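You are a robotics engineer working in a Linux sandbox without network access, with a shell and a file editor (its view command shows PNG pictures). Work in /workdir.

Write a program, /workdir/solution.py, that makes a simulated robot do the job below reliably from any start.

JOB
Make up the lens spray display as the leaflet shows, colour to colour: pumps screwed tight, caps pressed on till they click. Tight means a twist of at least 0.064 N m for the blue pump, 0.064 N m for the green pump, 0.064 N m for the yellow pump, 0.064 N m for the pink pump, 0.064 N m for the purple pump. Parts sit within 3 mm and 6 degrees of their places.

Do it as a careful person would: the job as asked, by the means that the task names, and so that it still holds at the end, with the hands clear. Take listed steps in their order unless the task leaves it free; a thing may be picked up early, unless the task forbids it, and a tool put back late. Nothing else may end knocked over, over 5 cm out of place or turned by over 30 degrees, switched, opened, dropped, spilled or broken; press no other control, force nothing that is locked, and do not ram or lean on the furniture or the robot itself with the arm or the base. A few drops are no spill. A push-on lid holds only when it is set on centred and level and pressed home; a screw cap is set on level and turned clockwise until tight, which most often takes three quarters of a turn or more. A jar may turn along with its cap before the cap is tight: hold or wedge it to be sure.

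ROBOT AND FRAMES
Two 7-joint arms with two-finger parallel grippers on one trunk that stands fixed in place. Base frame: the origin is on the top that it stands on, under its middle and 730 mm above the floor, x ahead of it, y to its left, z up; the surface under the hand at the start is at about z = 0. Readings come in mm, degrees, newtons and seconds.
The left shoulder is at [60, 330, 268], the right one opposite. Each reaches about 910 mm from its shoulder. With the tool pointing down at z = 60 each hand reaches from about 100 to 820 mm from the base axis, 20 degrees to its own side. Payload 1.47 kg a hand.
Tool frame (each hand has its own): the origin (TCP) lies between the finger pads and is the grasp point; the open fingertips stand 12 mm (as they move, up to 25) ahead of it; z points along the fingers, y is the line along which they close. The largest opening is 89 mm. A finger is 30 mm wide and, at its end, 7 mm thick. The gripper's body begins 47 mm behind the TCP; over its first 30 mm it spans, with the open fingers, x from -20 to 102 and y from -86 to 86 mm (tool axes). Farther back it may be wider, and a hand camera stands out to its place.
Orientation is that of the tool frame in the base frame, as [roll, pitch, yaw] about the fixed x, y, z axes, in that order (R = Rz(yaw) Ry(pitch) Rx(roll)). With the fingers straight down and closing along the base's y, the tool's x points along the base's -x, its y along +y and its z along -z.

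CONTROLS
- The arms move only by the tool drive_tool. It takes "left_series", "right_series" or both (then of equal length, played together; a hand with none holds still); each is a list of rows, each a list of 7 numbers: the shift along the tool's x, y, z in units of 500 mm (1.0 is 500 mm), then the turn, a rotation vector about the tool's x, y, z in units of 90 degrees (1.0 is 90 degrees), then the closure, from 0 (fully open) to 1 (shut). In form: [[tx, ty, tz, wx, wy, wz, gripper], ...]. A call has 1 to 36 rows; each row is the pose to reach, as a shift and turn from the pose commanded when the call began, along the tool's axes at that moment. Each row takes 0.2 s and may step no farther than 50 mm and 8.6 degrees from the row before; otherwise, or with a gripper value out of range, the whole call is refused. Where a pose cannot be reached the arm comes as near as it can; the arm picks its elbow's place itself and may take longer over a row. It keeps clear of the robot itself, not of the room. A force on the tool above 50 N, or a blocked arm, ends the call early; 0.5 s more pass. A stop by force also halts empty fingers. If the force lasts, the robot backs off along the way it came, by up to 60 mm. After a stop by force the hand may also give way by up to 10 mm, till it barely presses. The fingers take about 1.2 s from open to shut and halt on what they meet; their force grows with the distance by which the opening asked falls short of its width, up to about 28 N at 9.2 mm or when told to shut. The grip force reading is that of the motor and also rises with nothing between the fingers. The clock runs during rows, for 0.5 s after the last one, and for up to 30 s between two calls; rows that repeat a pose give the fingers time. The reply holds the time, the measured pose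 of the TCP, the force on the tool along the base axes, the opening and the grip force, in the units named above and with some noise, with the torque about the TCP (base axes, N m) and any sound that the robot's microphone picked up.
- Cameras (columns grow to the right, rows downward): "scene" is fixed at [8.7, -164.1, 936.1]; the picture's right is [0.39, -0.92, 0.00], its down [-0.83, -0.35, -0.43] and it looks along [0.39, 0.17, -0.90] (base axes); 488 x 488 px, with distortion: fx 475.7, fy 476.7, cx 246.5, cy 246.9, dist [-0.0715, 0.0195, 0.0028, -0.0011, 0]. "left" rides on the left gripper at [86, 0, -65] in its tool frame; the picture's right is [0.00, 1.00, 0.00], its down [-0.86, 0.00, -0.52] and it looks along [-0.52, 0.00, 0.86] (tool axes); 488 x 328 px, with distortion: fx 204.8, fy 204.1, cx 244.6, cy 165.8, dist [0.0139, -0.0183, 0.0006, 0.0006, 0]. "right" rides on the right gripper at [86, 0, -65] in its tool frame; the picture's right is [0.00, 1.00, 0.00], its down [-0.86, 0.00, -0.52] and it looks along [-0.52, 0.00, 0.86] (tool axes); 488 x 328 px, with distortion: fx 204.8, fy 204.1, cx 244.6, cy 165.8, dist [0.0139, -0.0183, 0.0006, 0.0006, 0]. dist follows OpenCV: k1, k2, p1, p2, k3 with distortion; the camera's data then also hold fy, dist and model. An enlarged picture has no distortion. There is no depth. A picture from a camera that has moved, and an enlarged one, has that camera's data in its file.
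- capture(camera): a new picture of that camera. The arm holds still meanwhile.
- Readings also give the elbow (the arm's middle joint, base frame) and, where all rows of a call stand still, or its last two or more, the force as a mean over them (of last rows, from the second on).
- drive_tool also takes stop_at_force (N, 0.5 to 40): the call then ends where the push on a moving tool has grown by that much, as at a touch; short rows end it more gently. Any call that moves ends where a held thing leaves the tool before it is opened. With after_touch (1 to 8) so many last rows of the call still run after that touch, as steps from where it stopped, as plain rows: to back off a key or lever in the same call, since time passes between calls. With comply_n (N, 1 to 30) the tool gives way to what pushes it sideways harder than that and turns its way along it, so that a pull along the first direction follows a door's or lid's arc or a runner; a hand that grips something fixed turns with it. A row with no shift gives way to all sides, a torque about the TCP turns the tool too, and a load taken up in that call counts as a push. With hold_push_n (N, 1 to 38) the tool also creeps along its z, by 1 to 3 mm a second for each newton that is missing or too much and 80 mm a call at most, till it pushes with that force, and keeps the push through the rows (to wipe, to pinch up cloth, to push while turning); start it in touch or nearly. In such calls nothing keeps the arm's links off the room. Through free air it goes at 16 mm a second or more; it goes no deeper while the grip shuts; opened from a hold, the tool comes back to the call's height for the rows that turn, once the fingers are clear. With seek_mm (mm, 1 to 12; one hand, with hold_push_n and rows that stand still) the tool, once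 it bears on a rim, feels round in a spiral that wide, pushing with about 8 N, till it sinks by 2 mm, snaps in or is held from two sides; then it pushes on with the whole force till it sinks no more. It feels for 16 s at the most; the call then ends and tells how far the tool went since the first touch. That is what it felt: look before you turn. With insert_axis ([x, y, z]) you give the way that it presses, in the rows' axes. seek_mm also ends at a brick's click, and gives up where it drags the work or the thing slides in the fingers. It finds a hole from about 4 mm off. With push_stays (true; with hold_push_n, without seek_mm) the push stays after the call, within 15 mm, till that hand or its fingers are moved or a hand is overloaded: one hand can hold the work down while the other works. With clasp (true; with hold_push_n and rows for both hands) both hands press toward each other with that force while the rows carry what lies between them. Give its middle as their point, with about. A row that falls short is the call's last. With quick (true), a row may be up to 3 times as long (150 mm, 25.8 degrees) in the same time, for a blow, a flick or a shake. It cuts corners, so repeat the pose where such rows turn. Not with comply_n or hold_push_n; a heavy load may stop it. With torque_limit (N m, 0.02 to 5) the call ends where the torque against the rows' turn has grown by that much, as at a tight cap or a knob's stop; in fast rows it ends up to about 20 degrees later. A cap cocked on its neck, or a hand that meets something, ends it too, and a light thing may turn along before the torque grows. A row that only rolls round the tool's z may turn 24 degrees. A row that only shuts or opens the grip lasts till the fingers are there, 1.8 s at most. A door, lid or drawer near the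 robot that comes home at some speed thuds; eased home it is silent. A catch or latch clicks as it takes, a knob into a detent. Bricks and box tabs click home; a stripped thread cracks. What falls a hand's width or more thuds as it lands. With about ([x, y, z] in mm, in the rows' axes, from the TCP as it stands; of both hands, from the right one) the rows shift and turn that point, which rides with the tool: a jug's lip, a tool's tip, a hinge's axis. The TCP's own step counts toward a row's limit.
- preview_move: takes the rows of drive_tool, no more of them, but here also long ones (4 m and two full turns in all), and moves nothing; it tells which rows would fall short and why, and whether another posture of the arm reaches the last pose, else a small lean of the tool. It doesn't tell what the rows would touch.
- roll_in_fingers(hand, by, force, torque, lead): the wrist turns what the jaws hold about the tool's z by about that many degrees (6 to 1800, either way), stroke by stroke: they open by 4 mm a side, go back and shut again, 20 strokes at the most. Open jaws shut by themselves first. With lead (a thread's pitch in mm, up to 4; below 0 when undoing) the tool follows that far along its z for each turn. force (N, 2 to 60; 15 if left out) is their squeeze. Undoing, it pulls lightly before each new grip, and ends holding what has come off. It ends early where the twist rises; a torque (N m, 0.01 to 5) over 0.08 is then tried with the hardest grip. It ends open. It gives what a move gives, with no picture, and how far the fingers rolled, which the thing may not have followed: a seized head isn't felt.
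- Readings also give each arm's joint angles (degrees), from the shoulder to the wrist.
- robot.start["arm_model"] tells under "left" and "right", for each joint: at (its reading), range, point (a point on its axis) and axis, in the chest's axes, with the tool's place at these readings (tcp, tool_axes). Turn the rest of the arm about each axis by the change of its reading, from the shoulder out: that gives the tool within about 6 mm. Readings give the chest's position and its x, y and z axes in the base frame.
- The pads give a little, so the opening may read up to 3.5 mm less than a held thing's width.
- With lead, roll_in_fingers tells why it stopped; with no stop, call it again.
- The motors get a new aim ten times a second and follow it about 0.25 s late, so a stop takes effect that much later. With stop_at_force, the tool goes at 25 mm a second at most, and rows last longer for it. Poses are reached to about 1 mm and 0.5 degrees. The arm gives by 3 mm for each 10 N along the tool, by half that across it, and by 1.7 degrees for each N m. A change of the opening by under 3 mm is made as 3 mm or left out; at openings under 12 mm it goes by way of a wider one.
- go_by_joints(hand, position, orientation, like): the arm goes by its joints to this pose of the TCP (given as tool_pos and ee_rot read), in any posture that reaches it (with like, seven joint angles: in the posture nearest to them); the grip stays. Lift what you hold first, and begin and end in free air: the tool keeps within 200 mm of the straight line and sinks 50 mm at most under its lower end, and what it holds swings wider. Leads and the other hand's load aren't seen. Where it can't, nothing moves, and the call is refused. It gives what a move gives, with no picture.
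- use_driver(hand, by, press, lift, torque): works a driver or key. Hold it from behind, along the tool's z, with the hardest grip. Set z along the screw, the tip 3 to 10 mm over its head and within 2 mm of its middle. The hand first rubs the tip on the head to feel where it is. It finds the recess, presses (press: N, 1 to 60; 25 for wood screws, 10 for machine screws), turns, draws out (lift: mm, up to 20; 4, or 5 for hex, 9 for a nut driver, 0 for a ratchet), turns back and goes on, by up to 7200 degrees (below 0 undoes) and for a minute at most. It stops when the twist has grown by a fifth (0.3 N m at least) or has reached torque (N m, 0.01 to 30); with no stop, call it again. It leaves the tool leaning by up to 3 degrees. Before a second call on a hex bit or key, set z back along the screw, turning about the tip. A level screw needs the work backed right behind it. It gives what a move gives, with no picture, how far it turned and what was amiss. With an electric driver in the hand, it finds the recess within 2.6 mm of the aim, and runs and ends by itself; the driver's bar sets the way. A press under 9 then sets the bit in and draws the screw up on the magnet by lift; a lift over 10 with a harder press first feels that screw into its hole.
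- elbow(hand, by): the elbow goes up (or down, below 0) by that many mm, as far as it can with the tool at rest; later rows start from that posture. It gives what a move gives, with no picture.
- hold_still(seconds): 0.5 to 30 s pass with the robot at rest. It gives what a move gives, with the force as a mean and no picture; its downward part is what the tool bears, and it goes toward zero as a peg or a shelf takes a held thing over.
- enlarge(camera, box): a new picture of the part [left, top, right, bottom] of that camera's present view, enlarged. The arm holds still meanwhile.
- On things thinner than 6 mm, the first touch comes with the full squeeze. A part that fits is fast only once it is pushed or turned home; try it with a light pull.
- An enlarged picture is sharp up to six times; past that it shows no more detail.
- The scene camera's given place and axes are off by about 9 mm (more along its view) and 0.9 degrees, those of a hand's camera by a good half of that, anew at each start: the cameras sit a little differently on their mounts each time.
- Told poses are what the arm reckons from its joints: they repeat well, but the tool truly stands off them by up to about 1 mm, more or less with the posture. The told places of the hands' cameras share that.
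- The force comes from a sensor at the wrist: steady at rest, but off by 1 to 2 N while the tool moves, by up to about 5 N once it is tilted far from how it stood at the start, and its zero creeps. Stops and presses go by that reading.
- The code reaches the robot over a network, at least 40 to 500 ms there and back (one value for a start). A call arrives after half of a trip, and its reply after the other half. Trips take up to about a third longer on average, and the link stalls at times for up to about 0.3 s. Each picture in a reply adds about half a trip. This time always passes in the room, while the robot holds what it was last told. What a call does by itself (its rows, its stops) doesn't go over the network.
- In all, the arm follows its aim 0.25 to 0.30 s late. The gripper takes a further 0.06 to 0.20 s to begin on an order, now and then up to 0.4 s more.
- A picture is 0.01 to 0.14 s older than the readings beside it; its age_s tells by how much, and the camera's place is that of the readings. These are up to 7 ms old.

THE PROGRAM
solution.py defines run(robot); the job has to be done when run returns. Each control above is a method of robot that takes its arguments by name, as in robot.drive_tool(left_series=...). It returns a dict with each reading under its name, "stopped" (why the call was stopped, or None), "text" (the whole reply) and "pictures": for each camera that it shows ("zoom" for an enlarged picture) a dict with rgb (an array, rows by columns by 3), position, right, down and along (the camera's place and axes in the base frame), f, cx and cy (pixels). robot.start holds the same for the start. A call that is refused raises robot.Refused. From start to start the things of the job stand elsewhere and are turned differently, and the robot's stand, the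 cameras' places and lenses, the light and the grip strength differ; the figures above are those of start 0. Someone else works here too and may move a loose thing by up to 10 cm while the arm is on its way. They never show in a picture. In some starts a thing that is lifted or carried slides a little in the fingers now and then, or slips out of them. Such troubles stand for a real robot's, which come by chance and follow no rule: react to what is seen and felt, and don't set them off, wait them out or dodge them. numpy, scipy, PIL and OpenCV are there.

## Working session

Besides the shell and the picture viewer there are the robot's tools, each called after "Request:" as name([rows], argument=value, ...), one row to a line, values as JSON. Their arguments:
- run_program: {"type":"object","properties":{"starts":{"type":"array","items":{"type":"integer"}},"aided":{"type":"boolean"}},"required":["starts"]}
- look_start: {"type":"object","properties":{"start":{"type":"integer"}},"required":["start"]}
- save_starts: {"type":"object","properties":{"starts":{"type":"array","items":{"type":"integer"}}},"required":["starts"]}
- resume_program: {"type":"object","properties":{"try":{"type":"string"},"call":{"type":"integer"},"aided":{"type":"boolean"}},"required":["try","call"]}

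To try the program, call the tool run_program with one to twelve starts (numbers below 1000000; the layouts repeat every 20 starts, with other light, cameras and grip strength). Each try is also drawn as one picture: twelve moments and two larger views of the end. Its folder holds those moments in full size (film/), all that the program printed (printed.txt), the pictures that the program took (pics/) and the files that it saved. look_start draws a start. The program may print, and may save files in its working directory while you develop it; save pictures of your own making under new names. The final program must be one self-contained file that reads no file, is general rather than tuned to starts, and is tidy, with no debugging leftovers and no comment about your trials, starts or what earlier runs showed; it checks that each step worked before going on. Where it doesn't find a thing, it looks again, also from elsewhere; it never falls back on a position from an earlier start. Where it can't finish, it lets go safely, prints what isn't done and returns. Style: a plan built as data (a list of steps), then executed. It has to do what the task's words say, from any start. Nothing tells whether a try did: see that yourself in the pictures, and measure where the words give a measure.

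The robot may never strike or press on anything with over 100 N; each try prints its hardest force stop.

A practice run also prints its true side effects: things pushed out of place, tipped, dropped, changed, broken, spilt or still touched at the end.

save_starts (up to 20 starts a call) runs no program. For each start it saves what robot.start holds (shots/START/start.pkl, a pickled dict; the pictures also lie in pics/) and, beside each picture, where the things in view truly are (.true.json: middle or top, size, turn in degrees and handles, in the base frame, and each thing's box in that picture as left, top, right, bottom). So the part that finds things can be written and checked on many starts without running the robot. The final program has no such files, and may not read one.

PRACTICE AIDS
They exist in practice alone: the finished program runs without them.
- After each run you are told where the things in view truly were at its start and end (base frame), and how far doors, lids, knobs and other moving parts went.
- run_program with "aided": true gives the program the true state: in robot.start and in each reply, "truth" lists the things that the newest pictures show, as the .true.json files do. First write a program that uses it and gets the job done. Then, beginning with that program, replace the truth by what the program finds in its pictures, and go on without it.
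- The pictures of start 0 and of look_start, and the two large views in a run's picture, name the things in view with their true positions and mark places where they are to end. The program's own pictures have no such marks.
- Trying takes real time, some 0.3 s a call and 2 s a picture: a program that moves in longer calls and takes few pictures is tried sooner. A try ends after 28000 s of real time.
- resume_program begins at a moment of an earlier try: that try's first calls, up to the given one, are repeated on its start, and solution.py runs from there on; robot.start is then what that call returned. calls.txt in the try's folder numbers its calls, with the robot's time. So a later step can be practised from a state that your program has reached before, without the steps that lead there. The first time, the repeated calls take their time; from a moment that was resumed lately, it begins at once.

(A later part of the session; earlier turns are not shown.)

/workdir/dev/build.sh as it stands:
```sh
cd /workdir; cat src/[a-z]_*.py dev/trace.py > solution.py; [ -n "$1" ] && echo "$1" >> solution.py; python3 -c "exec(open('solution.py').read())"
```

```bash
cd /workdir; cat src/g_grasps.py src/d_models.py
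```

```text
# ---------------------------------------------------------------- choosing grasps

@dataclass
class Grip:
    """How a kind of thing is held: its width, the heights on its axis at which the pads may meet it, how far
    the fingers may reach past that point, the turn after which it is the same again, the tool's most lean, how
    far off its middle it is held (the card, so that the camera sees its end), and how far past its axis the
    fingertips go at least."""
    width: float
    heights: tuple
    depths: tuple
    period: int
    most_lean: float = 62.0
    off_middle: float = 0.0
    least_reach: float = 3.0


GRIPS = {"bottle": Grip(28, (58, 48), (17, 11, 7), 90, least_reach=-4),
         "pump": Grip(23, (8, 13), (9.2, 6, 4), 15),
         "cap": Grip(20, (16, 20), (10, 7.5, 5), 15),
         "card": Grip(3, (150,), (30,), 180, 12, 45),
         "holder": Grip(44, (46,), (14,), 180, 32)}
AMPLE_GAP, LEAST_GAP = 4.0, 1.5


def grasps(thing, pose):
    """Ways to hold a thing at a pose: the tool's poses in the thing's frame, and what each has against it."""
    grip, up = GRIPS[thing.kind], pose[2, :3]
    if abs(up[2]) < 0.7:
        rolls = (0,) if thing.kind == "bottle" else (0, -7.5, 7.5, -15, 15)
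        facing = 90 * round(heading(up) / 90) if thing.kind == "bottle" else heading(up)
        turns = [(facing + half + roll, abs(roll)) for half in (0, 180) for roll in rolls]
    else:
        turns = [(angle, 0) for angle in range(0, 360, grip.period)]
    poses, costs = [], []
    for (angle, roll), tilt in product(turns, range(-180, 180, 10)):
        attitude = turn(z=angle) @ shift(-grip.off_middle) @ aim(0, tilt)
        down = -up @ attitude[:3, :3]
        if down[2] < np.cos(np.radians(grip.most_lean)):
            continue
        for (k, height), (j, depth) in product(enumerate(grip.heights), enumerate(grip.depths)):
            snug = np.sign(down[0]) * max(0, 15 - depth / max(2 * abs(down[0]), 1e-3))
            for aside in [snug] + [aside for aside in (-9, 9) if abs(aside - snug) > 4]:
                behind = (depth - 15 * abs(down[0]) + aside * down[0]) / down[2]
                if behind > grip.least_reach or aside == snug:
                    poses.append(shift(z=height) @ attitude @ shift(-aside, 0, behind - fingertip(grip.width)))
                    costs.append(roll + 4 * k + 6 * j + (15 + 3 * max(0, 3 - behind)) * (aside != snug))
    return np.array(poses), np.array(costs, float)


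def spins(thing, pose):
    """The poses at which a thing looks the same as at this one."""
    return np.array([pose @ turn(z=angle) for angle in range(0, 360, GRIPS[thing.kind].period)])


def leaning(tools):
    """What the tool's lean has against each of its poses."""
    angles = np.degrees(np.arccos(np.clip(-tools[..., 2, 2], -1, 1)))
    return np.where(angles < 95, angles ** 2 / 500, np.inf)


def crowding(solids, thing, tools, least_gap):
    """What the lack of room has against each pose of the tool at a thing."""
    gaps = Space(None, solids, NO_ARM, GRIPS[thing.kind].width + 6, WRIST).hand_gap(tools)
    return np.where(gaps > least_gap, 3 * np.maximum(0, 7 - gaps) + 0.3 * np.maximum(0, 20 - gaps), np.inf)


def hiding(bench, thing, tools, points):
    """What each pose of the tool has against it if its camera would not see the point from above there."""
    cameras = shift(z=HOVER) @ tools @ bench.hands[0].mount
    _, down, depth = np.einsum("nab,na->bn", cameras[:, :3, :3], points - cameras[:, :3, 3])
    return 30 * (abs(down) > 0.72 * depth) + 10 * ~unhidden(cameras[:, :3, 3] - (0, 0, 40), points, bench.solids(thing))


def down_to(tool):
    """The way from the air to a pose: straight down, but along the fingers where the mast hangs over the table."""
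    slanted = norm(tool[:2, 3]) < 135 and tool[2, 2] < -0.6
    back = tool[:3, 2] / tool[2, 2] if slanted else np.array([0, 0, 1])
    return [shift(*back * HOVER) @ tool, tool]


def reaching(bench, hand, thing, tool, *onward):
    """The postures from which a hand can go down to a pose at a thing, and straight on from there."""
    space, path = bench.space(hand, GRIPS[thing.kind].width + 6, thing), [*down_to(tool), *onward]
    poses = [between(a, b, part) for a, b in zip(path, path[1:]) for part in np.linspace(0, 1, 9)]
    return space.postures(path, hand.joints) if space.hand_gap(poses).min() > 1 else []


def best_of_each_attitude(tools, costs):
    """The numbers of the usable poses, best first, with no more than three that are turned alike."""
    order, counts = [], Counter()
    for k in np.argsort(costs)[:np.isfinite(costs).sum()]:
        counts[attitude := tuple(tools[k, :3, :3].round(2).flat)] += 1
        if counts[attitude] <= 3:
            order.append(k)
    return order


@dataclass
class Way:
    hand: Hand
    grasp: np.ndarray
    goal: np.ndarray


def best_way(bench, thing, goals, least_gap, start=None):
    """The best hand, grasp and goal to take a thing from its place, or from start, to one of the goals."""
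    holding = [hand for hand in bench.hands if hand.load is thing and start is None]
    start = thing.pose if start is None else start
    holds, costs = (holding[0].grasp[None], np.zeros(1)) if holding else grasps(thing, start)
    costs = costs + leaning(goals @ holds[:, None]).min(1)
    holds, costs = holds[np.isfinite(costs)], costs[np.isfinite(costs)]
    if len(holds) and not holding:
        picks = start @ holds
        costs += leaning(picks) + crowding(bench.solids(thing), thing, picks, least_gap)
        costs += hiding(bench, thing, picks, start[:3, 3] + (0, 0, 5))
        for failed in thing.failed:
            steps = inverse(failed) @ picks
            costs += 25 * (norm(rotvec(steps)) < 18)
            costs[(norm(rotvec(steps)) < 5) & (norm(steps[:, :3, 3]) < 4)] = np.inf
    order = best_of_each_attitude(holds, costs)[:120]
    if not order:
        return None
    places = (goals @ holds[order, None]).reshape(-1, 4, 4)
    mouths = np.tile(goals[:, :3, 3] + (0, 0, 3 if thing.kind == "pump" else 21), (len(order), 1))
    totals = np.repeat(costs[order], len(goals)) + crowding(bench.solids(thing), thing, places, least_gap)
    totals += leaning(places) - np.repeat(leaning(places).reshape(len(order), -1).min(1), len(goals))
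    totals += hiding(bench, thing, places, mouths)
    known = {}

    def reaches(hand, tool):
        key = hand.name, *np.round(tool[:3, 3] / 60), *np.round(tool[:3, :3].ravel() * 5)
        if key not in known and len(known) < 160:
            known[key] = len(reaching(bench, hand, thing, tool)) > 0
        return known.get(key, False)

    hands = holding or bench.nearer_first(start, goals[0])
    totals = totals + 5 * np.arange(len(hands))[:, None]
    for rank, k in zip(*np.unravel_index(np.argsort(totals, axis=None)[:np.isfinite(totals).sum()], totals.shape)):
        hand, grasp = hands[rank], holds[order[k // len(goals)]]
        ends = [places[k]] if holding else [start @ grasp, places[k]]
        if all(reaches(hand, end) for end in ends) and all(len(reaching(bench, hand, thing, end)) for end in ends):
            return Way(hand, grasp, goals[k % len(goals)])
    return None


def best_opening(bench, hand, thing, tool):
    """The opening that leaves the fingers most room, both to the thing and to what stands round it."""
    width = GRIPS[thing.kind].width
    room = {width + 2 * play: min(play, bench.space(hand, width + 2 * play, thing).hand_gap([tool])[0])
            for play in (3, 4.5, 6, 8, 12)}
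    return max(14.0, max(room, key=lambda opening: room[opening] + opening / 20))


def pick_costs(solids, part, least_gap):
    """The tool's poses at which a part could be taken, best first, and what each has against it."""
    holds, costs = grasps(part, part.pose)
    picks = part.pose @ holds
    costs += leaning(picks) + np.minimum(leaning(holds), 30) + crowding(solids, part, picks, least_gap)
    order = np.argsort(costs)[:np.isfinite(costs).sum()]
    return picks[order], costs[order]


def open_spots(bench, part):
    """Spots of the open table, and the room round each; those with most come first."""
    free = np.ones((len(TABLE_Y), len(TABLE_X)), np.uint8)
    for pose, half, _ in bench.solids(part):
        corners = apply(pose, list(product(*zip(-half, half))))[:, :2] - (TABLE_X[0], TABLE_Y[0])
        cv2.fillConvexPoly(free, cv2.convexHull((corners / GRID).round().astype(np.int32)), 0)
    x, y = np.meshgrid(TABLE_X, TABLE_Y)
    room = cv2.distanceTransform(free, cv2.DIST_L2, 5) * GRID * ((x > 160) & (x < 500) & (abs(y) < 310))
    merit = np.minimum(room, 80) - np.hypot(x - 280, y) / 25
    for _ in range(5):
        k = merit.argmax()
        merit[np.hypot(x - x.flat[k], y - y.flat[k]) < 70] = -np.inf
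        yield x.flat[k], y.flat[k], room.flat[k]


def resting_places(bench, part):
    """Poses at which a part could rest on the open table."""
    for x, y, room in open_spots(bench, part):
        for stance in STANCES.get(part.kind, ())[:2]:
            lying = stance.rest[2, 2] < 0.5
            if stance.rest[2, 3] < BLOCK_HEIGHT and room > (46 if lying else 32):
                for yaw in (180, 225, 135, 270, 90)[:5 if lying else 1]:
                    yield flat(x, y, yaw) @ shift(12 * (part.kind == "pump")) @ stance.rest


def slides(bench):
    """The poses to which the holder can be slid without touching anything."""
    holder, space = bench.holder, Space(None, bench.solids(bench.holder), NO_ARM, 0)
    rim = mark(oblong(270, 44), 12, "wood").point
    moves = np.array([flat(x, y, yaw) for x, y, yaw in
                      product(range(-160, 161, 20), range(-80, 81, 8), (0, -6, 6, -14, 14))])
    travel = norm(apply_all(moves, rim) - rim).max(1)
    first_gap = space.room_gap(apply(holder.pose, rim)[None], np.zeros(len(rim)))[0]
    for part in (1, 0.5, 0.15, 0.75, 0.3):
        poses = holder.pose @ np.array([between(shift(), move, part) for move in moves])
        gaps = space.room_gap(apply_all(poses, rim), np.zeros(len(rim)))
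        clear = gaps > np.minimum(3.5, first_gap - 0.7 + 0.08 * part * travel)
        moves, travel = moves[clear], travel[clear]
    return holder.pose @ moves, travel


# ---------------------------------------------------------------- the things

# A part's z is its axis. Its origin is the middle of its foot; for a pump, of its collar's foot.
BOTTLE_HEIGHT = 77.0
SHOULDER = 66.0
COLLAR_HEIGHT = 16.0
COLLAR_RADIUS = 11.4
PUMP_HEIGHT = 34.0
TUBE_LENGTH = 48.5
BLOCK_HEIGHT = 28.0
HOLDER_HEIGHT = 56.0
CARD_HEIGHT = 160.0
SLOT_DEPTH = 20.0

# Places in the block's frame.
POCKETS = {colour: shift(50.0 * (k - 2), -12, 8) for k, colour in enumerate(COLOURS)}
SLOT = shift(0, 27, 8)

LEAFLET_SHEET = shift(z=5.5) @ turn(x=60)


def post(radius, low, high):
    return shift(), (-radius, -radius, low), (radius, radius, high), True


# What each kind of thing fills: the frame of each piece, and its low and high corners.
BULK = {
    "block": [(shift(), (-130, -40, 0), (130, 40, BLOCK_HEIGHT))],
    "holder": [(shift(), (-135, -22, 0), (135, 22, HOLDER_HEIGHT))],
    "stand": [(shift(), (-110, -20, 0), (110, 20, 20))],
    "card": [(shift(), (-100, -1.5, 0), (100, 1.5, CARD_HEIGHT))],
    "leaflet": [(LEAFLET_SHEET, (-210, 0, -8), (210, 297, 0)), (shift(), (-210, 30, 0), (210, 193, 40)),
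                (shift(), (-210, 90, 0), (210, 193, 150))],
    "bottle": [(shift(), (-14, -14, 0), (14, 14, SHOULDER)), post(7.8, SHOULDER, BOTTLE_HEIGHT)],
    "pump": [post(COLLAR_RADIUS, 0, COLLAR_HEIGHT), post(7.5, 0, PUMP_HEIGHT), post(1.5, -TUBE_LENGTH, 0)],
    "cap": [post(10, 0, 24)],
}


def rod(radius, low, high, tint, ends="both", spacing=4):
    return prism(circle(radius, count=28 if radius > 9 else 16 if radius > 3 else 8), low, high, tint, spacing, ends)


def card_corner():
    """The foot of the card's end face on the side of its x."""
    out, ring = np.array([1.0, 0, 0]), np.array([(99.4, -1.5, 60), (99.4, -1.5, 0), (99.4, 1.5, 0), (99.4, 1.5, 60)])
    return joined([edge(a, b, out, -out, "white", spacing) for a, b, spacing in zip(ring, ring[1:], (10, 0.3, 10))])


CARD_TOP = mark(oblong(200, 3), CARD_HEIGHT, "white", 8)


@lru_cache(maxsize=None)
def outline(kind, colour=None, filled=(), pale="white"):
    """The edges by which a thing is known in pictures. Filled names the pockets that hold their bottles;
    pale is the tint in which a pump's white parts show."""
    if kind == "block":
        parts = [prism(oblong(260, 80), 0, BLOCK_HEIGHT, "wood", 16),
                 mark(oblong(203, 4.4, *SLOT[:2, 3]), BLOCK_HEIGHT, "dark", 8)]
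        for tint, pocket in POCKETS.items():
            parts += [outline("bottle", tint).moved(pocket).above(BLOCK_HEIGHT + 2) if tint in filled
                      else mark(oblong(29, 29, *pocket[:2, 3]), BLOCK_HEIGHT, "dark", 4),
                      mark(oblong(29, 9, pocket[0, 3], -33.5), BLOCK_HEIGHT, tint, 6)]
    elif kind == "holder":
        parts = [mark(circle(3, 55 * k, count=8), HOLDER_HEIGHT, "dark") for k in range(-2, 3)]
        parts.append(prism(oblong(270, 44), 0, HOLDER_HEIGHT, "wood", 12))
    elif kind == "stand":
        parts = [prism(oblong(220, 40), 0, 20, "wood", 10)]
    elif kind == "card":
        face = joined([mark(oblong(200, 48, 0, 136), 1.5, "navy", 6), mark(oblong(200, 92, 0, 66), 1.5, "white", 12),
                       mark(circle(18, -21, 80), 1.5, "dark"), mark(circle(18, 21, 80), 1.5, "dark")]).moved(turn(x=90))
        parts = [face, face.moved(turn(z=180)), CARD_TOP]
    elif kind == "leaflet":
        parts = [mark(oblong(420, 297, 0, 148.5), 0, "white", 12).moved(LEAFLET_SHEET)]
    elif kind == "bottle":
        corners = np.vstack([apply(turn(z=90 * k), [(13.8, 12.2, 0), (12.2, 13.8, 0)])[:, :2] for k in range(4)])
        label = mark(oblong(19.6, 32.4), 14.05, "white", 4).moved(shift(z=41.8) @ turn(x=90))
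        parts = [prism(corners, 0.8, 64.5, colour, 5), rod(7.8, 70, BOTTLE_HEIGHT, colour, "high"),
                 mark(circle(5.3), BOTTLE_HEIGHT, "dark")] + [label.moved(turn(z=90 * k)) for k in range(4)]
    elif kind == "pump":
        parts = [rod(COLLAR_RADIUS, 0, COLLAR_HEIGHT, colour), rod(7.2, 16.5, 21, pale, "high"),
                 rod(6.6, 24, PUMP_HEIGHT - 0.3, pale), rod(1.5, -TUBE_LENGTH, -5, pale, "low", 8)]
    else:
        parts = [rod(10, 0, 24, colour)]
    return joined(parts)


CAP_MOUTH = mark(circle(8.3), 0, "dark").moved(turn(x=180))
CAP_FLIPPED = shift(z=24) @ turn(x=180)


def finger_edges(width):
    """Those edges of the two open fingers that stand out against the background."""
    tip, pad, (x, y, _) = fingertip(width), width / 2, np.eye(3)
    lines = [((15, pad + 6.3, tip - 1.4), (15, pad + 2.7, tip - 1.4), x, 0.5),
             ((15, pad + 7, tip - 11), (15, pad + 7, tip - 3), x, 1.5),
             ((10, pad, tip - 2), (-10, pad, tip - 2), -y, 3), ((-15, pad, tip - 6), (-15, pad, tip - 26), -y, 3)]
    mirror = np.array([1, -1, 1])
    lines += [(b * mirror, a * mirror, face * mirror, spacing) for a, b, face, spacing in lines]
    return joined([edge(np.array(a), np.array(b), face, -face, "dark", spacing) for a, b, face, spacing in lines])


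@dataclass(eq=False)
class Thing:
    kind: str
    colour: str = None
    pose: np.ndarray = None
    base: object = None         # what it is fixed to, and so moves with
    lost: bool = True           # whether it has to be looked for
    searches: int = 0           # how often it has been looked for in vain
    failed: tuple = ()          # the tool's poses at which taking it went wrong
    filled: tuple = ()          # of the block: the pockets that hold their bottles

    def __str__(self):
        return f"{self.colour or ''} {self.kind}".strip()

    @property
    def edges(self):
        return outline(self.kind, self.colour, self.filled)

    @property
    def corners(self):
        """The corners of its bulk, in its own frame."""
        return np.vstack([apply(frame, list(product(*zip(low, high)))) for frame, low, high, *_ in BULK[self.kind]])

    def solids(self, pose=None):
        pose = self.pose if pose is None else pose
        return [] if pose is None else [box(pose @ frame, *shape) for frame, *shape in BULK[self.kind]]

    def spheres(self):
        """Small spheres along the edges of its bulk, in its own frame."""
        points = []
        for corners in self.corners.reshape(-1, 8, 3):
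            for a, b in ((a, a + step) for a in range(8) for step in (1, 2, 4) if not a & step):
                points += list(np.linspace(corners[a], corners[b], int(norm(corners[a] - corners[b]) / 14) + 2))
        points = np.unique(np.round(points, 1), axis=0)
        return np.c_[points, np.zeros(len(points))]
```

```bash
cd /workdir; timeout 500 python3 dev/dry.py -s -r 0 4 2>&1 | cut -c1-250; sh dev/build.sh
```

```text
s0 cpu 13 sim 598 ok | blue pump:l 20/70 g10.2/6.8; yellow pump:l 8/90 g11.5/6.9; pink pump:r 12/80 g6.0/5.7; purple pump:r 20/70 g10.2/6.8
s1 cpu 12 sim 600 ok | blue pump:l 0/90 g6.7/4.1; green pump:l 20/70 g9.3/6.8; purple pump:l 10/80 g10.0/6.7
s2 cpu 14 sim 614 ok | blue pump:l 10/80 g10.0/6.7; pink pump:r 20/70 g10.2/6.8; !fit pump (purple pump): the purple pump is hard to get at; ASIDE purple pump; purple pump:l 15/90 g8.7/6.7
s3 cpu 13 sim 607 ok | blue pump:r 0/90 g22.5/4.1; green pump:r 8/90 g9.4/6.9; yellow pump:r 8/90 g11.5/6.9; pink pump:l 8/90 g7.2/6.9; purple pump:l 18/80 g4.6/6.0
```

Request:
run_program(starts=[132,124,123,137,161,134,130,126,115,116,119,120])

```text
start 132: the program ran to its end; ended at 1067 s after 556 calls; force stops 0; side effects: none; picture: runs/040_start132/film.png
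truly, at the start (base frame, mm): counter block middle [413.0, -85.0, 14.0], turned -89.0 degrees; blue bottle middle [384.0, 135.0, 39.0], turned 97.0 degrees; green bottle middle [302.0, 109.0, 39.0], turned 82.0 degrees; yellow bottle middle [476.0, 235.0, 39.0], turned -10.0 degrees; pink bottle middle [323.0, 34.0, 39.0], turned -87.0 degrees; purple bottle middle [193.0, 215.0, 39.0], turned -27.0 degrees; header card middle [272.0, -308.0, 83.0], turned -3.0 degrees; blue pump middle [511.0, -280.0, 12.0], turned 162.0 degrees; blue cap middle [159.0, -140.0, 12.0], turned 162.0 degrees; green pump middle [555.0, 77.0, 12.0], turned -123.0 degrees; green cap middle [478.0, 154.0, 12.0], turned -14.0 degrees; yellow pump middle [294.0, -152.0, 12.0], turned -125.0 degrees; yellow cap middle [223.0, 64.0, 12.0], turned 129.0 degrees; pink pump middle [547.0, -42.0, 12.0], turned -103.0 degrees; pink cap middle [238.0, -56.0, 12.0], turned -131.0 degrees; purple pump middle [176.0, 38.0, 12.0], turned 114.0 degrees
truly, at the end (base frame, mm): counter block middle [411.0, -92.0, 14.0], turned -90.0 degrees; blue bottle middle [399.0, 9.0, 47.0], turned -1.0 degrees; green bottle middle [399.0, -42.0, 47.0], turned 1.0 degrees; yellow bottle middle [398.0, -91.0, 47.0], turned 1.0 degrees; pink bottle middle [399.0, -142.0, 47.0], turned -179.0 degrees; purple bottle middle [399.0, -191.0, 47.0], turned -179.0 degrees; header card middle [438.0, -92.0, 88.0], turned -90.0 degrees; blue pump middle [399.0, 9.0, 67.0], turned 120.0 degrees; blue cap middle [399.0, 9.0, 102.0], turned -121.0 degrees; green pump middle [399.0, -42.0, 67.0], turned 164.0 degrees; green cap middle [399.0, -42.0, 102.0], turned -27.0 degrees; yellow pump middle [398.0, -91.0, 67.0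], turned 151.0 degrees; yellow cap middle [398.0, -91.0, 102.0], turned -47.0 degrees; pink pump middle [399.0, -142.0, 67.0], turned 166.0 degrees; pink cap middle [399.0, -142.0, 102.0], turned 143.0 degrees; purple pump middle [399.0, -191.0, 67.0], turned 170.0 degrees
 282  544.6 laid aside green pump
 333  641.4 slide [   0.6 -160. ]
 351  672.2 !! fit pump (pink pump) : the pink pump is not where it was
 476  913.5 slide [ -3.  160.5]
 495  949.5 !! slot card (card) : stopped in row 4 (right hand): the held thing left the tool; the commanded p
 496  950.7 search ['card']
The display is made up.
calls 556 t 1067.3 cpu 96 seeks 3

start 124: the program ran to its end; ended at 1078 s after 510 calls; force stops 0; side effects: none; picture: runs/040_start124/film.png
truly, at the start (base frame, mm): counter block middle [330.0, 20.0, 14.0], turned -90.0 degrees; blue bottle middle [465.0, 310.0, 39.0], turned -60.0 degrees; green bottle middle [229.0, 186.0, 39.0], turned 128.0 degrees; yellow bottle middle [225.0, 315.0, 39.0], turned -72.0 degrees; pink bottle middle [395.0, 315.0, 39.0], turned 44.0 degrees; purple bottle middle [35.0, 213.0, 39.0], turned -88.0 degrees; header card middle [355.0, -241.0, 83.0], turned 31.0 degrees; blue pump middle [329.0, 219.0, 11.0], turned 113.0 degrees; green pump middle [425.0, -111.0, 12.0], turned 146.0 degrees; green cap middle [400.0, -11.0, 12.0], turned 70.0 degrees; yellow pump middle [467.0, 220.0, 12.0], turned -97.0 degrees; yellow cap middle [179.0, -162.0, 12.0], turned -48.0 degrees; pink pump middle [386.0, 232.0, 11.0], turned -9.0 degrees; pink cap middle [239.0, 54.0, 12.0], turned -45.0 degrees; purple pump middle [499.0, 44.0, 12.0], turned 90.0 degrees; purple cap middle [76.0, -48.0, 12.0], turned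 -162.0 degrees
truly, at the end (base frame, mm): counter block middle [329.0, 22.0, 14.0], turned -91.0 degrees; blue bottle middle [318.0, 122.0, 47.0], turned 180.0 degrees; green bottle middle [318.0, 72.0, 47.0], turned -1.0 degrees; yellow bottle middle [317.0, 22.0, 47.0], turned 179.0 degrees; pink bottle middle [316.0, -28.0, 47.0], turned 0.0 degrees; purple bottle middle [315.0, -78.0, 47.0], turned 90.0 degrees; header card middle [356.0, 23.0, 88.0], turned 89.0 degrees; blue pump middle [318.0, 122.0, 67.0], turned 30.0 degrees; blue cap middle [318.0, 122.0, 102.0], turned 47.0 degrees; green pump middle [318.0, 72.0, 67.0], turned 90.0 degrees; green cap middle [318.0, 72.0, 102.0], turned -101.0 degrees; yellow pump middle [317.0, 22.0, 67.0], turned 165.0 degrees; yellow cap middle [317.0, 22.0, 102.0], turned 76.0 degrees; pink pump middle [316.0, -28.0, 67.0], turned 131.0 degrees; pink cap middle [316.0, -28.0, 102.0], turned 176.0 degrees; purple pump middle [315.0, -78.0, 67.0], turned 169.0 degrees
 256  549.1 slide [ 8.1 20. ]
 277  589.7 !! fit pump (green pump) : the fingers did not shut on the green pump as they should
 278  591.4 search ['green pump']
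 287  608.6   watch green pump 0.52 6 [ -0.  -36.2 -43.1  -6.2   0.    0. ]  
 287  608.6 slide [-35.9  11.5]
 466  987.2 slide [ 25.1 -31.1]
The display is made up.
calls 510 t 1077.6 cpu 94 seeks 2

start 123: the program ran to its end; ended at 996 s after 496 calls; force stops 0; side effects: none; picture: runs/040_start123/film.png
truly, at the start (base frame, mm): counter block middle [330.0, 20.0, 14.0], turned -90.0 degrees; blue bottle middle [387.0, 279.0, 39.0], turned 5.0 degrees; green bottle middle [115.0, 129.0, 39.0], turned 51.0 degrees; yellow bottle middle [364.0, 226.0, 39.0], turned -116.0 degrees; pink bottle middle [147.0, 270.0, 39.0], turned 3.0 degrees; purple bottle middle [218.0, 225.0, 39.0], turned -178.0 degrees; header card middle [336.0, -229.0, 83.0], turned 5.0 degrees; blue pump middle [135.0, 1.0, 12.0], turned 93.0 degrees; blue cap middle [397.0, 86.0, 12.0], turned 85.0 degrees; green pump middle [191.0, -3.0, 12.0], turned 120.0 degrees; green cap middle [190.0, 69.0, 12.0], turned -118.0 degrees; yellow pump middle [468.0, 229.0, 12.0], turned -86.0 degrees; yellow cap middle [259.0, -25.0, 12.0], turned -135.0 degrees; pink pump middle [213.0, 132.0, 12.0], turned -26.0 degrees; pink cap middle [80.0, -135.0, 12.0], turned 27.0 degrees; purple pump middle [411.0, -128.0, 12.0], turned -84.0 degrees
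truly, at the end (base frame, mm): counter block middle [330.0, 20.0, 14.0], turned -90.0 degrees; blue bottle middle [318.0, 120.0, 47.0], turned -89.0 degrees; green bottle middle [318.0, 70.0, 47.0], turned -89.0 degrees; yellow bottle middle [318.0, 20.0, 47.0], turned -179.0 degrees; pink bottle middle [318.0, -30.0, 47.0], turned 0.0 degrees; purple bottle middle [318.0, -80.0, 47.0], turned 90.0 degrees; header card middle [357.0, 20.0, 88.0], turned 90.0 degrees; blue pump middle [318.0, 120.0, 67.0], turned -134.0 degrees; blue cap middle [318.0, 120.0, 102.0], turned 79.0 degrees; green pump middle [318.0, 70.0, 67.0], turned 92.0 degrees; green cap middle [318.0, 70.0, 102.0], turned 151.0 degrees; yellow pump middle [318.0, 20.0, 67.0], turned -179.0 degrees; yellow cap middle [318.0, 20.0, 102.0], turned -30.0 degrees; pink pump middle [318.0, -30.0, 67.0], turned -147.0 degrees; pink cap middle [318.0, -30.0, 102.0], turned -163.0 degrees; purple pump middle [318.0, -80.0, 67.0], turned -47.0 degrees
 280  547.8 laid aside pink pump
 341  668.6 laid aside purple pump
 492  983.9   top 0.94 0.16 None
The display is made up.
calls 496 t 996.4 cpu 89 seeks 3

start 137: the program ran to its end; ended at 919 s after 458 calls; force stops 0; side effects: none; picture: runs/040_start137/film.png
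truly, at the start (base frame, mm): counter block middle [376.0, -64.0, 14.0], turned -90.0 degrees; blue bottle middle [203.0, 74.0, 39.0], turned -10.0 degrees; green bottle middle [261.0, 21.0, 39.0], turned 170.0 degrees; yellow bottle middle [376.0, 146.0, 39.0], turned -55.0 degrees; pink bottle middle [276.0, -129.0, 39.0], turned 72.0 degrees; purple bottle middle [167.0, 220.0, 39.0], turned -170.0 degrees; header card middle [380.0, -303.0, 83.0], turned 0.0 degrees; blue pump middle [544.0, -250.0, 12.0], turned 97.0 degrees; blue cap middle [230.0, -43.0, 12.0], turned 38.0 degrees; green pump middle [199.0, -331.0, 12.0], turned -20.0 degrees; green cap middle [308.0, 79.0, 12.0], turned -10.0 degrees; yellow pump middle [443.0, 220.0, 12.0], turned 23.0 degrees; yellow cap middle [184.0, -249.0, 12.0], turned -125.0 degrees; pink pump middle [498.0, 122.0, 12.0], turned 102.0 degrees; pink cap middle [294.0, -40.0, 12.0], turned 104.0 degrees; purple pump middle [310.0, -245.0, 12.0], turned -171.0 degrees
truly, at the end (base frame, mm): counter block middle [377.0, -72.0, 14.0], turned -92.0 degrees; blue bottle middle [368.0, 28.0, 47.0], turned 178.0 degrees; green bottle middle [366.0, -22.0, 47.0], turned 90.0 degrees; yellow bottle middle [365.0, -72.0, 47.0], turned 180.0 degrees; pink bottle middle [363.0, -122.0, 47.0], turned 0.0 degrees; purple bottle middle [362.0, -172.0, 47.0], turned 89.0 degrees; header card middle [404.0, -73.0, 88.0], turned 88.0 degrees; blue pump middle [368.0, 28.0, 67.0], turned 104.0 degrees; blue cap middle [368.0, 28.0, 102.0], turned 47.0 degrees; green pump middle [366.0, -22.0, 67.0], turned -149.0 degrees; green cap middle [366.0, -22.0, 102.0], turned -44.0 degrees; yellow pump middle [365.0, -72.0, 67.0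], turned 165.0 degrees; yellow cap middle [365.0, -72.0, 102.0], turned -117.0 degrees; pink pump middle [363.0, -122.0, 67.0], turned -180.0 degrees; pink cap middle [363.0, -122.0, 102.0], turned 32.0 degrees; purple pump middle [362.0, -172.0, 67.0], turned 148.0 degrees
 454  906.4   top 0.94 0.12 None
The display is made up.
calls 458 t 919.0 cpu 105 seeks 1

start 161: the program ran to its end; ended at 986 s after 488 calls; force stops 0; side effects: none; picture: runs/040_start161/film.png
truly, at the start (base frame, mm): counter block middle [380.0, 20.0, 14.0], turned -90.0 degrees; blue bottle middle [191.0, 122.0, 39.0], turned -5.0 degrees; green bottle middle [530.0, 355.0, 39.0], turned -2.0 degrees; yellow bottle middle [462.0, 190.0, 39.0], turned 77.0 degrees; pink bottle middle [304.0, 272.0, 39.0], turned -84.0 degrees; purple bottle middle [129.0, 251.0, 39.0], turned 7.0 degrees; header card middle [363.0, -199.0, 83.0], turned -1.0 degrees; blue pump middle [421.0, 277.0, 12.0], turned -13.0 degrees; blue cap middle [189.0, 42.0, 12.0], turned -174.0 degrees; green pump middle [474.0, -274.0, 12.0], turned 160.0 degrees; green cap middle [458.0, -37.0, 12.0], turned 167.0 degrees; yellow pump middle [457.0, -93.0, 12.0], turned 63.0 degrees; yellow cap middle [379.0, -136.0, 12.0], turned -88.0 degrees; pink pump middle [283.0, -49.0, 12.0], turned -96.0 degrees; pink cap middle [306.0, 111.0, 12.0], turned -148.0 degrees; purple pump middle [252.0, -131.0, 12.0], turned 161.0 degrees
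truly, at the end (base frame, mm): counter block middle [375.0, 24.0, 14.0], turned -89.0 degrees; blue bottle middle [362.0, 124.0, 47.0], turned -88.0 degrees; green bottle middle [363.0, 74.0, 47.0], turned -88.0 degrees; yellow bottle middle [363.0, 24.0, 47.0], turned -89.0 degrees; pink bottle middle [365.0, -26.0, 47.0], turned -178.0 degrees; purple bottle middle [365.0, -76.0, 47.0], turned -88.0 degrees; header card middle [403.0, 26.0, 88.0], turned -89.0 degrees; blue pump middle [362.0, 124.0, 67.0], turned -178.0 degrees; blue cap middle [362.0, 124.0, 102.0], turned 100.0 degrees; green pump middle [363.0, 74.0, 67.0], turned 168.0 degrees; green cap middle [363.0, 74.0, 102.0], turned -3.0 degrees; yellow pump middle [363.0, 24.0, 67.0], turned -148.0 degrees; yellow cap middle [363.0, 24.0, 102.0], turned -32.0 degrees; pink pump middle [365.0, -26.0, 67.0], turned -176.0 degrees; pink cap middle [365.0, -26.0, 102.0], turned -103.0 degrees; purple pump middle [365.0, -76.0, 67.0], turned -43.0 degrees
 303  612.7 slide [48. -0.]
 442  897.3 slide [-47.9   1.2]
 484  972.1   top 0.93 0.04 None
The display is made up.
calls 488 t 986.0 cpu 90 seeks 1

start 134: the program ran to its end; ended at 957 s after 496 calls; force stops 0; side effects: none; picture: runs/040_start134/film.png
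truly, at the start (base frame, mm): counter block middle [395.0, -73.0, 14.0], turned -91.0 degrees; blue bottle middle [264.0, 138.0, 39.0], turned 72.0 degrees; green bottle middle [329.0, 149.0, 39.0], turned 38.0 degrees; yellow bottle middle [201.0, 142.0, 39.0], turned -149.0 degrees; pink bottle middle [214.0, 213.0, 39.0], turned -72.0 degrees; purple bottle middle [270.0, -167.0, 39.0], turned -73.0 degrees; header card middle [334.0, -247.0, 83.0], turned 4.0 degrees; blue pump middle [257.0, -4.0, 12.0], turned 12.0 degrees; blue cap middle [296.0, 199.0, 12.0], turned 47.0 degrees; green pump middle [488.0, 120.0, 12.0], turned 45.0 degrees; green cap middle [424.0, 155.0, 12.0], turned 164.0 degrees; yellow pump middle [491.0, -292.0, 12.0], turned 80.0 degrees; yellow cap middle [363.0, 89.0, 12.0], turned -74.0 degrees; pink pump middle [540.0, 52.0, 12.0], turned -82.0 degrees; pink cap middle [544.0, -269.0, 12.0], turned 67.0 degrees; purple pump middle [388.0, -369.0, 12.0], turned -28.0 degrees
truly, at the end (base frame, mm): counter block middle [395.0, -73.0, 14.0], turned -91.0 degrees; blue bottle middle [385.0, 27.0, 47.0], turned -90.0 degrees; green bottle middle [383.0, -23.0, 47.0], turned -90.0 degrees; yellow bottle middle [383.0, -73.0, 47.0], turned 90.0 degrees; pink bottle middle [382.0, -123.0, 47.0], turned -1.0 degrees; purple bottle middle [381.0, -173.0, 47.0], turned -90.0 degrees; header card middle [422.0, -73.0, 88.0], turned 89.0 degrees; blue pump middle [385.0, 27.0, 67.0], turned 89.0 degrees; blue cap middle [385.0, 27.0, 102.0], turned 102.0 degrees; green pump middle [383.0, -23.0, 67.0], turned 30.0 degrees; green cap middle [383.0, -23.0, 102.0], turned 81.0 degrees; yellow pump middle [383.0, -73.0, 67.0], turned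 150.0 degrees; yellow cap middle [383.0, -73.0, 102.0], turned 152.0 degrees; pink pump middle [382.0, -123.0, 67.0], turned 150.0 degrees; pink cap middle [382.0, -123.0, 102.0], turned 104.0 degrees; purple pump middle [381.0, -173.0, 67.0], turned 46.0 degrees
 301  578.6 slide [-16.1 -60. ]
 319  606.3 !! fit pump (pink pump) : the pink pump is not where it was
 447  854.5 slide [14.8 58.8]
 492  944.1   top 0.94 0.19 None
The display is made up.
calls 496 t 956.6 cpu 88 seeks 1

start 130: the program ran to its end; ended at 970 s after 456 calls; force stops 0; side effects: none; picture: runs/040_start130/film.png
truly, at the start (base frame, mm): counter block middle [360.0, -65.0, 14.0], turned -89.0 degrees; blue bottle middle [321.0, 156.0, 39.0], turned 178.0 degrees; green bottle middle [267.0, 115.0, 39.0], turned -92.0 degrees; yellow bottle middle [395.0, 150.0, 39.0], turned 6.0 degrees; pink bottle middle [276.0, 24.0, 39.0], turned -165.0 degrees; purple bottle middle [90.0, 91.0, 39.0], turned -98.0 degrees; header card middle [379.0, -350.0, 83.0], turned 1.0 degrees; blue pump middle [446.0, -123.0, 12.0], turned 85.0 degrees; blue cap middle [232.0, -231.0, 12.0], turned 72.0 degrees; green pump middle [386.0, -258.0, 12.0], turned -178.0 degrees; green cap middle [287.0, -68.0, 12.0], turned 99.0 degrees; yellow pump middle [445.0, 19.0, 12.0], turned 71.0 degrees; yellow cap middle [108.0, -75.0, 12.0], turned -155.0 degrees; pink pump middle [450.0, 119.0, 12.0], turned 95.0 degrees; pink cap middle [160.0, 9.0, 12.0], turned 127.0 degrees; purple pump middle [523.0, -311.0, 12.0], turned 89.0 degrees
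truly, at the end (base frame, mm): counter block middle [360.0, -66.0, 14.0], turned -89.0 degrees; blue bottle middle [347.0, 34.0, 47.0], turned 92.0 degrees; green bottle middle [348.0, -16.0, 47.0], turned -88.0 degrees; yellow bottle middle [349.0, -66.0, 47.0], turned -89.0 degrees; pink bottle middle [349.0, -115.0, 47.0], turned 91.0 degrees; purple bottle middle [350.0, -165.0, 47.0], turned 91.0 degrees; header card middle [388.0, -64.0, 88.0], turned 91.0 degrees; blue pump middle [347.0, 34.0, 67.0], turned -28.0 degrees; blue cap middle [347.0, 34.0, 102.0], turned 61.0 degrees; green pump middle [348.0, -16.0, 67.0], turned 17.0 degrees; green cap middle [348.0, -16.0, 102.0], turned -120.0 degrees; yellow pump middle [349.0, -66.0, 67.0], turned 46.0 degrees; yellow cap middle [349.0, -66.0, 102.0], turned 172.0 degrees; pink pump middle [349.0, -115.0, 67.0], turned 4.0 degrees; pink cap middle [349.0, -115.0, 102.0], turned 53.0 degrees; purple pump middle [350.0, -165.0, 67.0], turned -28.0 degrees
 452  955.8   top 0.83 0.14 None
The display is made up.
calls 456 t 970.1 cpu 81 seeks 2

start 126: the program ran to its end; ended at 990 s after 511 calls; force stops 0; side effects: none; picture: runs/040_start126/film.png
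truly, at the start (base frame, mm): counter block middle [287.0, 33.0, 14.0], turned -82.0 degrees; blue bottle middle [102.0, 81.0, 39.0], turned -53.0 degrees; green bottle middle [165.0, 146.0, 39.0], turned -54.0 degrees; yellow bottle middle [392.0, 145.0, 39.0], turned -7.0 degrees; pink bottle middle [458.0, 324.0, 39.0], turned -140.0 degrees; purple bottle middle [233.0, 244.0, 39.0], turned 4.0 degrees; header card middle [315.0, -243.0, 83.0], turned 2.0 degrees; blue pump middle [494.0, 201.0, 12.0], turned 97.0 degrees; blue cap middle [384.0, 90.0, 12.0], turned 137.0 degrees; green pump middle [497.0, 114.0, 11.0], turned -20.0 degrees; green cap middle [178.0, -63.0, 12.0], turned 90.0 degrees; yellow pump middle [177.0, 67.0, 12.0], turned -130.0 degrees; yellow cap middle [440.0, -176.0, 12.0], turned -112.0 degrees; pink pump middle [417.0, 213.0, 12.0], turned 24.0 degrees; pink cap middle [90.0, -14.0, 12.0], turned 38.0 degrees; purple pump middle [464.0, -138.0, 11.0], turned -82.0 degrees
truly, at the end (base frame, mm): counter block middle [287.0, 33.0, 14.0], turned -82.0 degrees; blue bottle middle [260.0, 130.0, 47.0], turned -171.0 degrees; green bottle middle [268.0, 80.0, 47.0], turned 98.0 degrees; yellow bottle middle [275.0, 31.0, 47.0], turned -81.0 degrees; pink bottle middle [282.0, -18.0, 47.0], turned -171.0 degrees; purple bottle middle [289.0, -68.0, 47.0], turned -82.0 degrees; header card middle [314.0, 37.0, 88.0], turned 98.0 degrees; blue pump middle [260.0, 130.0, 67.0], turned -125.0 degrees; blue cap middle [260.0, 130.0, 102.0], turned -143.0 degrees; green pump middle [268.0, 80.0, 67.0], turned 53.0 degrees; green cap middle [268.0, 80.0, 102.0], turned -130.0 degrees; yellow pump middle [275.0, 31.0, 67.0], turned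 -110.0 degrees; yellow cap middle [275.0, 31.0, 102.0], turned 114.0 degrees; pink pump middle [282.0, -18.0, 67.0], turned -124.0 degrees; pink cap middle [282.0, -18.0, 102.0], turned -39.0 degrees; purple pump middle [289.0, -68.0, 67.0], turned -23.0 degrees
 259  493.1 slide [-32.  -0.]
 331  634.7 laid aside purple pump
 457  880.3 slide [31.1 -1.2]
 507  973.1   top 0.94 0.16 None
The display is made up.
calls 511 t 989.9 cpu 82 seeks 2

start 115: the program ran to its end; ended at 931 s after 485 calls; force stops 0; side effects: none; picture: runs/040_start115/film.png
truly, at the start (base frame, mm): counter block middle [384.0, -121.0, 14.0], turned -88.0 degrees; blue bottle middle [311.0, 146.0, 39.0], turned -130.0 degrees; green bottle middle [267.0, 244.0, 39.0], turned 72.0 degrees; yellow bottle middle [125.0, 190.0, 39.0], turned -13.0 degrees; pink bottle middle [278.0, 32.0, 39.0], turned 154.0 degrees; purple bottle middle [145.0, 63.0, 39.0], turned 10.0 degrees; header card middle [437.0, -303.0, 83.0], turned 0.0 degrees; blue pump middle [303.0, 100.0, 12.0], turned 0.0 degrees; blue cap middle [127.0, -24.0, 12.0], turned 31.0 degrees; green pump middle [262.0, -99.0, 12.0], turned -98.0 degrees; green cap middle [309.0, -20.0, 12.0], turned -157.0 degrees; yellow pump middle [536.0, -126.0, 49.0], turned 57.0 degrees; yellow cap middle [249.0, -175.0, 12.0], turned 153.0 degrees; pink pump middle [213.0, 164.0, 12.0], turned 145.0 degrees; pink cap middle [460.0, -244.0, 12.0], turned 24.0 degrees; purple pump middle [458.0, 35.0, 12.0], turned 91.0 degrees
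truly, at the end (base frame, mm): counter block middle [384.0, -121.0, 14.0], turned -89.0 degrees; blue bottle middle [369.0, -21.0, 47.0], turned 92.0 degrees; green bottle middle [371.0, -71.0, 47.0], turned -88.0 degrees; yellow bottle middle [372.0, -121.0, 47.0], turned -179.0 degrees; pink bottle middle [373.0, -171.0, 47.0], turned 92.0 degrees; purple bottle middle [374.0, -221.0, 47.0], turned 92.0 degrees; header card middle [411.0, -120.0, 88.0], turned 91.0 degrees; blue pump middle [369.0, -21.0, 67.0], turned -133.0 degrees; blue cap middle [369.0, -21.0, 102.0], turned -137.0 degrees; green pump middle [371.0, -71.0, 67.0], turned -178.0 degrees; green cap middle [371.0, -71.0, 102.0], turned -114.0 degrees; yellow pump middle [372.0, -121.0, 67.0], turned 35.0 degrees; yellow cap middle [372.0, -121.0, 102.0], turned 136.0 degrees; pink pump middle [373.0, -171.0, 67.0], turned 166.0 degrees; pink cap middle [373.0, -171.0, 102.0], turned -12.0 degrees; purple pump middle [374.0, -221.0, 67.0], turned 151.0 degrees
 453  870.0   top 0.87 2.14 None
 462  886.0   top 0.94 2.31 None
 471  901.7   top 0.94 1.65 None
 477  916.3 !! right card : the card does not stand upright
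 481  918.8   top 0.93 0.08 None
The display is made up.
calls 485 t 931.0 cpu 90 seeks 1

start 116: the program ran to its end; ended at 978 s after 487 calls; force stops 0; side effects: none; picture: runs/040_start116/film.png
truly, at the start (base frame, mm): counter block middle [331.0, 2.0, 14.0], turned -91.0 degrees; blue bottle middle [382.0, 208.0, 39.0], turned 159.0 degrees; green bottle middle [220.0, -44.0, 39.0], turned -46.0 degrees; yellow bottle middle [317.0, 201.0, 39.0], turned 35.0 degrees; pink bottle middle [140.0, -32.0, 39.0], turned -172.0 degrees; purple bottle middle [202.0, 314.0, 39.0], turned -50.0 degrees; header card middle [399.0, -230.0, 83.0], turned -9.0 degrees; blue pump middle [454.0, 219.0, 12.0], turned 71.0 degrees; blue cap middle [112.0, 39.0, 12.0], turned 106.0 degrees; green pump middle [221.0, -196.0, 12.0], turned -22.0 degrees; green cap middle [256.0, 60.0, 12.0], turned -86.0 degrees; yellow pump middle [207.0, 37.0, 12.0], turned 101.0 degrees; yellow cap middle [199.0, -107.0, 12.0], turned -154.0 degrees; pink pump middle [408.0, -36.0, 12.0], turned 83.0 degrees; pink cap middle [209.0, 264.0, 12.0], turned -34.0 degrees; purple pump middle [235.0, 200.0, 12.0], turned -14.0 degrees
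truly, at the end (base frame, mm): counter block middle [329.0, 5.0, 14.0], turned -92.0 degrees; blue bottle middle [321.0, 105.0, 47.0], turned -1.0 degrees; green bottle middle [319.0, 55.0, 47.0], turned -91.0 degrees; yellow bottle middle [317.0, 6.0, 47.0], turned -91.0 degrees; pink bottle middle [316.0, -44.0, 47.0], turned 88.0 degrees; purple bottle middle [313.0, -95.0, 47.0], turned -1.0 degrees; header card middle [356.0, 4.0, 88.0], turned -92.0 degrees; blue pump middle [321.0, 105.0, 67.0], turned 151.0 degrees; blue cap middle [321.0, 105.0, 102.0], turned 100.0 degrees; green pump middle [319.0, 55.0, 67.0], turned -152.0 degrees; green cap middle [319.0, 55.0, 102.0], turned 125.0 degrees; yellow pump middle [317.0, 6.0, 67.0], turned 179.0 degrees; yellow cap middle [317.0, 6.0, 102.0], turned 154.0 degrees; pink pump middle [316.0, -44.0, 67.0], turned -33.0 degrees; pink cap middle [316.0, -44.0, 102.0], turned -44.0 degrees; purple pump middle [313.0, -95.0, 67.0], turned -180.0 degrees
 306  616.0 slide [48.  0.]
 445  892.9 slide [-48.2   1.2]
 483  965.5   top 0.95 0.18 None
The display is made up.
calls 487 t 977.7 cpu 83 seeks 2

start 119: the program ran to its end; ended at 903 s after 462 calls; force stops 0; side effects: none; picture: runs/040_start119/film.png
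truly, at the start (base frame, mm): counter block middle [346.0, -41.0, 14.0], turned -96.0 degrees; blue bottle middle [123.0, 179.0, 39.0], turned -99.0 degrees; green bottle middle [127.0, 60.0, 39.0], turned -78.0 degrees; yellow bottle middle [476.0, 250.0, 39.0], turned -140.0 degrees; pink bottle middle [219.0, 171.0, 39.0], turned -3.0 degrees; purple bottle middle [218.0, -15.0, 39.0], turned -69.0 degrees; header card middle [460.0, -254.0, 83.0], turned -5.0 degrees; blue pump middle [395.0, 150.0, 12.0], turned 90.0 degrees; blue cap middle [264.0, -42.0, 12.0], turned 7.0 degrees; green pump middle [297.0, -292.0, 12.0], turned -171.0 degrees; green cap middle [519.0, 158.0, 12.0], turned 115.0 degrees; yellow pump middle [449.0, -168.0, 12.0], turned -140.0 degrees; yellow cap middle [453.0, -100.0, 12.0], turned 132.0 degrees; pink pump middle [293.0, 151.0, 12.0], turned -90.0 degrees; pink cap middle [266.0, 58.0, 12.0], turned -179.0 degrees; purple pump middle [451.0, 37.0, 12.0], turned 80.0 degrees
truly, at the end (base frame, mm): counter block middle [344.0, -49.0, 14.0], turned -97.0 degrees; blue bottle middle [343.0, 52.0, 47.0], turned -7.0 degrees; green bottle middle [338.0, 2.0, 47.0], turned 174.0 degrees; yellow bottle middle [332.0, -48.0, 47.0], turned 175.0 degrees; pink bottle middle [327.0, -97.0, 47.0], turned -96.0 degrees; purple bottle middle [321.0, -147.0, 47.0], turned -96.0 degrees; header card middle [369.0, -51.0, 88.0], turned -97.0 degrees; blue pump middle [343.0, 52.0, 67.0], turned 126.0 degrees; blue cap middle [343.0, 52.0, 102.0], turned 36.0 degrees; green pump middle [338.0, 2.0, 67.0], turned 160.0 degrees; green cap middle [338.0, 2.0, 102.0], turned -166.0 degrees; yellow pump middle [332.0, -48.0, 67.0], turned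 -169.0 degrees; yellow cap middle [332.0, -48.0, 102.0], turned 133.0 degrees; pink pump middle [327.0, -97.0, 67.0], turned 175.0 degrees; pink cap middle [327.0, -97.0, 102.0], turned -135.0 degrees; purple pump middle [321.0, -147.0, 67.0], turned 40.0 degrees
 458  891.4   top 0.90 1.02 None
The display is made up.
calls 462 t 903.1 cpu 81 seeks 2

start 120: the program ran to its end; ended at 1027 s after 466 calls; force stops 0; side effects: none; picture: runs/040_start120/film.png
truly, at the start (base frame, mm): counter block middle [361.0, -54.0, 14.0], turned -88.0 degrees; blue bottle middle [372.0, 178.0, 39.0], turned -83.0 degrees; green bottle middle [171.0, 120.0, 39.0], turned 62.0 degrees; yellow bottle middle [462.0, 232.0, 39.0], turned -27.0 degrees; pink bottle middle [229.0, 27.0, 39.0], turned -25.0 degrees; purple bottle middle [105.0, 187.0, 39.0], turned -146.0 degrees; header card middle [407.0, -317.0, 83.0], turned -1.0 degrees; blue pump middle [481.0, 130.0, 12.0], turned -123.0 degrees; blue cap middle [254.0, -48.0, 12.0], turned 97.0 degrees; green pump middle [547.0, -130.0, 49.0], turned 108.0 degrees; green cap middle [578.0, 180.0, 12.0], turned 113.0 degrees; yellow pump middle [213.0, -240.0, 12.0], turned -111.0 degrees; yellow cap middle [285.0, 40.0, 12.0], turned -141.0 degrees; pink pump middle [434.0, -121.0, 12.0], turned 89.0 degrees; pink cap middle [379.0, -224.0, 12.0], turned 127.0 degrees; purple pump middle [273.0, -226.0, 12.0], turned -86.0 degrees
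truly, at the end (base frame, mm): counter block middle [361.0, -54.0, 14.0], turned -88.0 degrees; blue bottle middle [346.0, 46.0, 47.0], turned -177.0 degrees; green bottle middle [347.0, -5.0, 47.0], turned -87.0 degrees; yellow bottle middle [348.0, -54.0, 47.0], turned 2.0 degrees; pink bottle middle [351.0, -104.0, 47.0], turned -87.0 degrees; purple bottle middle [352.0, -154.0, 47.0], turned 92.0 degrees; header card middle [388.0, -53.0, 88.0], turned -88.0 degrees; blue pump middle [346.0, 46.0, 67.0], turned 59.0 degrees; blue cap middle [346.0, 46.0, 102.0], turned 23.0 degrees; green pump middle [347.0, -5.0, 67.0], turned 85.0 degrees; green cap middle [347.0, -5.0, 102.0], turned 47.0 degrees; yellow pump middle [348.0, -54.0, 67.0], turned -161.0 degrees; yellow cap middle [348.0, -54.0, 102.0], turned -176.0 degrees; pink pump middle [351.0, -104.0, 67.0], turned 166.0 degrees; pink cap middle [351.0, -104.0, 102.0], turned -163.0 degrees; purple pump middle [352.0, -154.0, 67.0], turned 167.0 degrees
 453  994.4   top 0.94 2.42 None
 462 1012.7   top 0.94 0.09 None
The display is made up.
calls 466 t 1027.0 cpu 107 seeks 2
```

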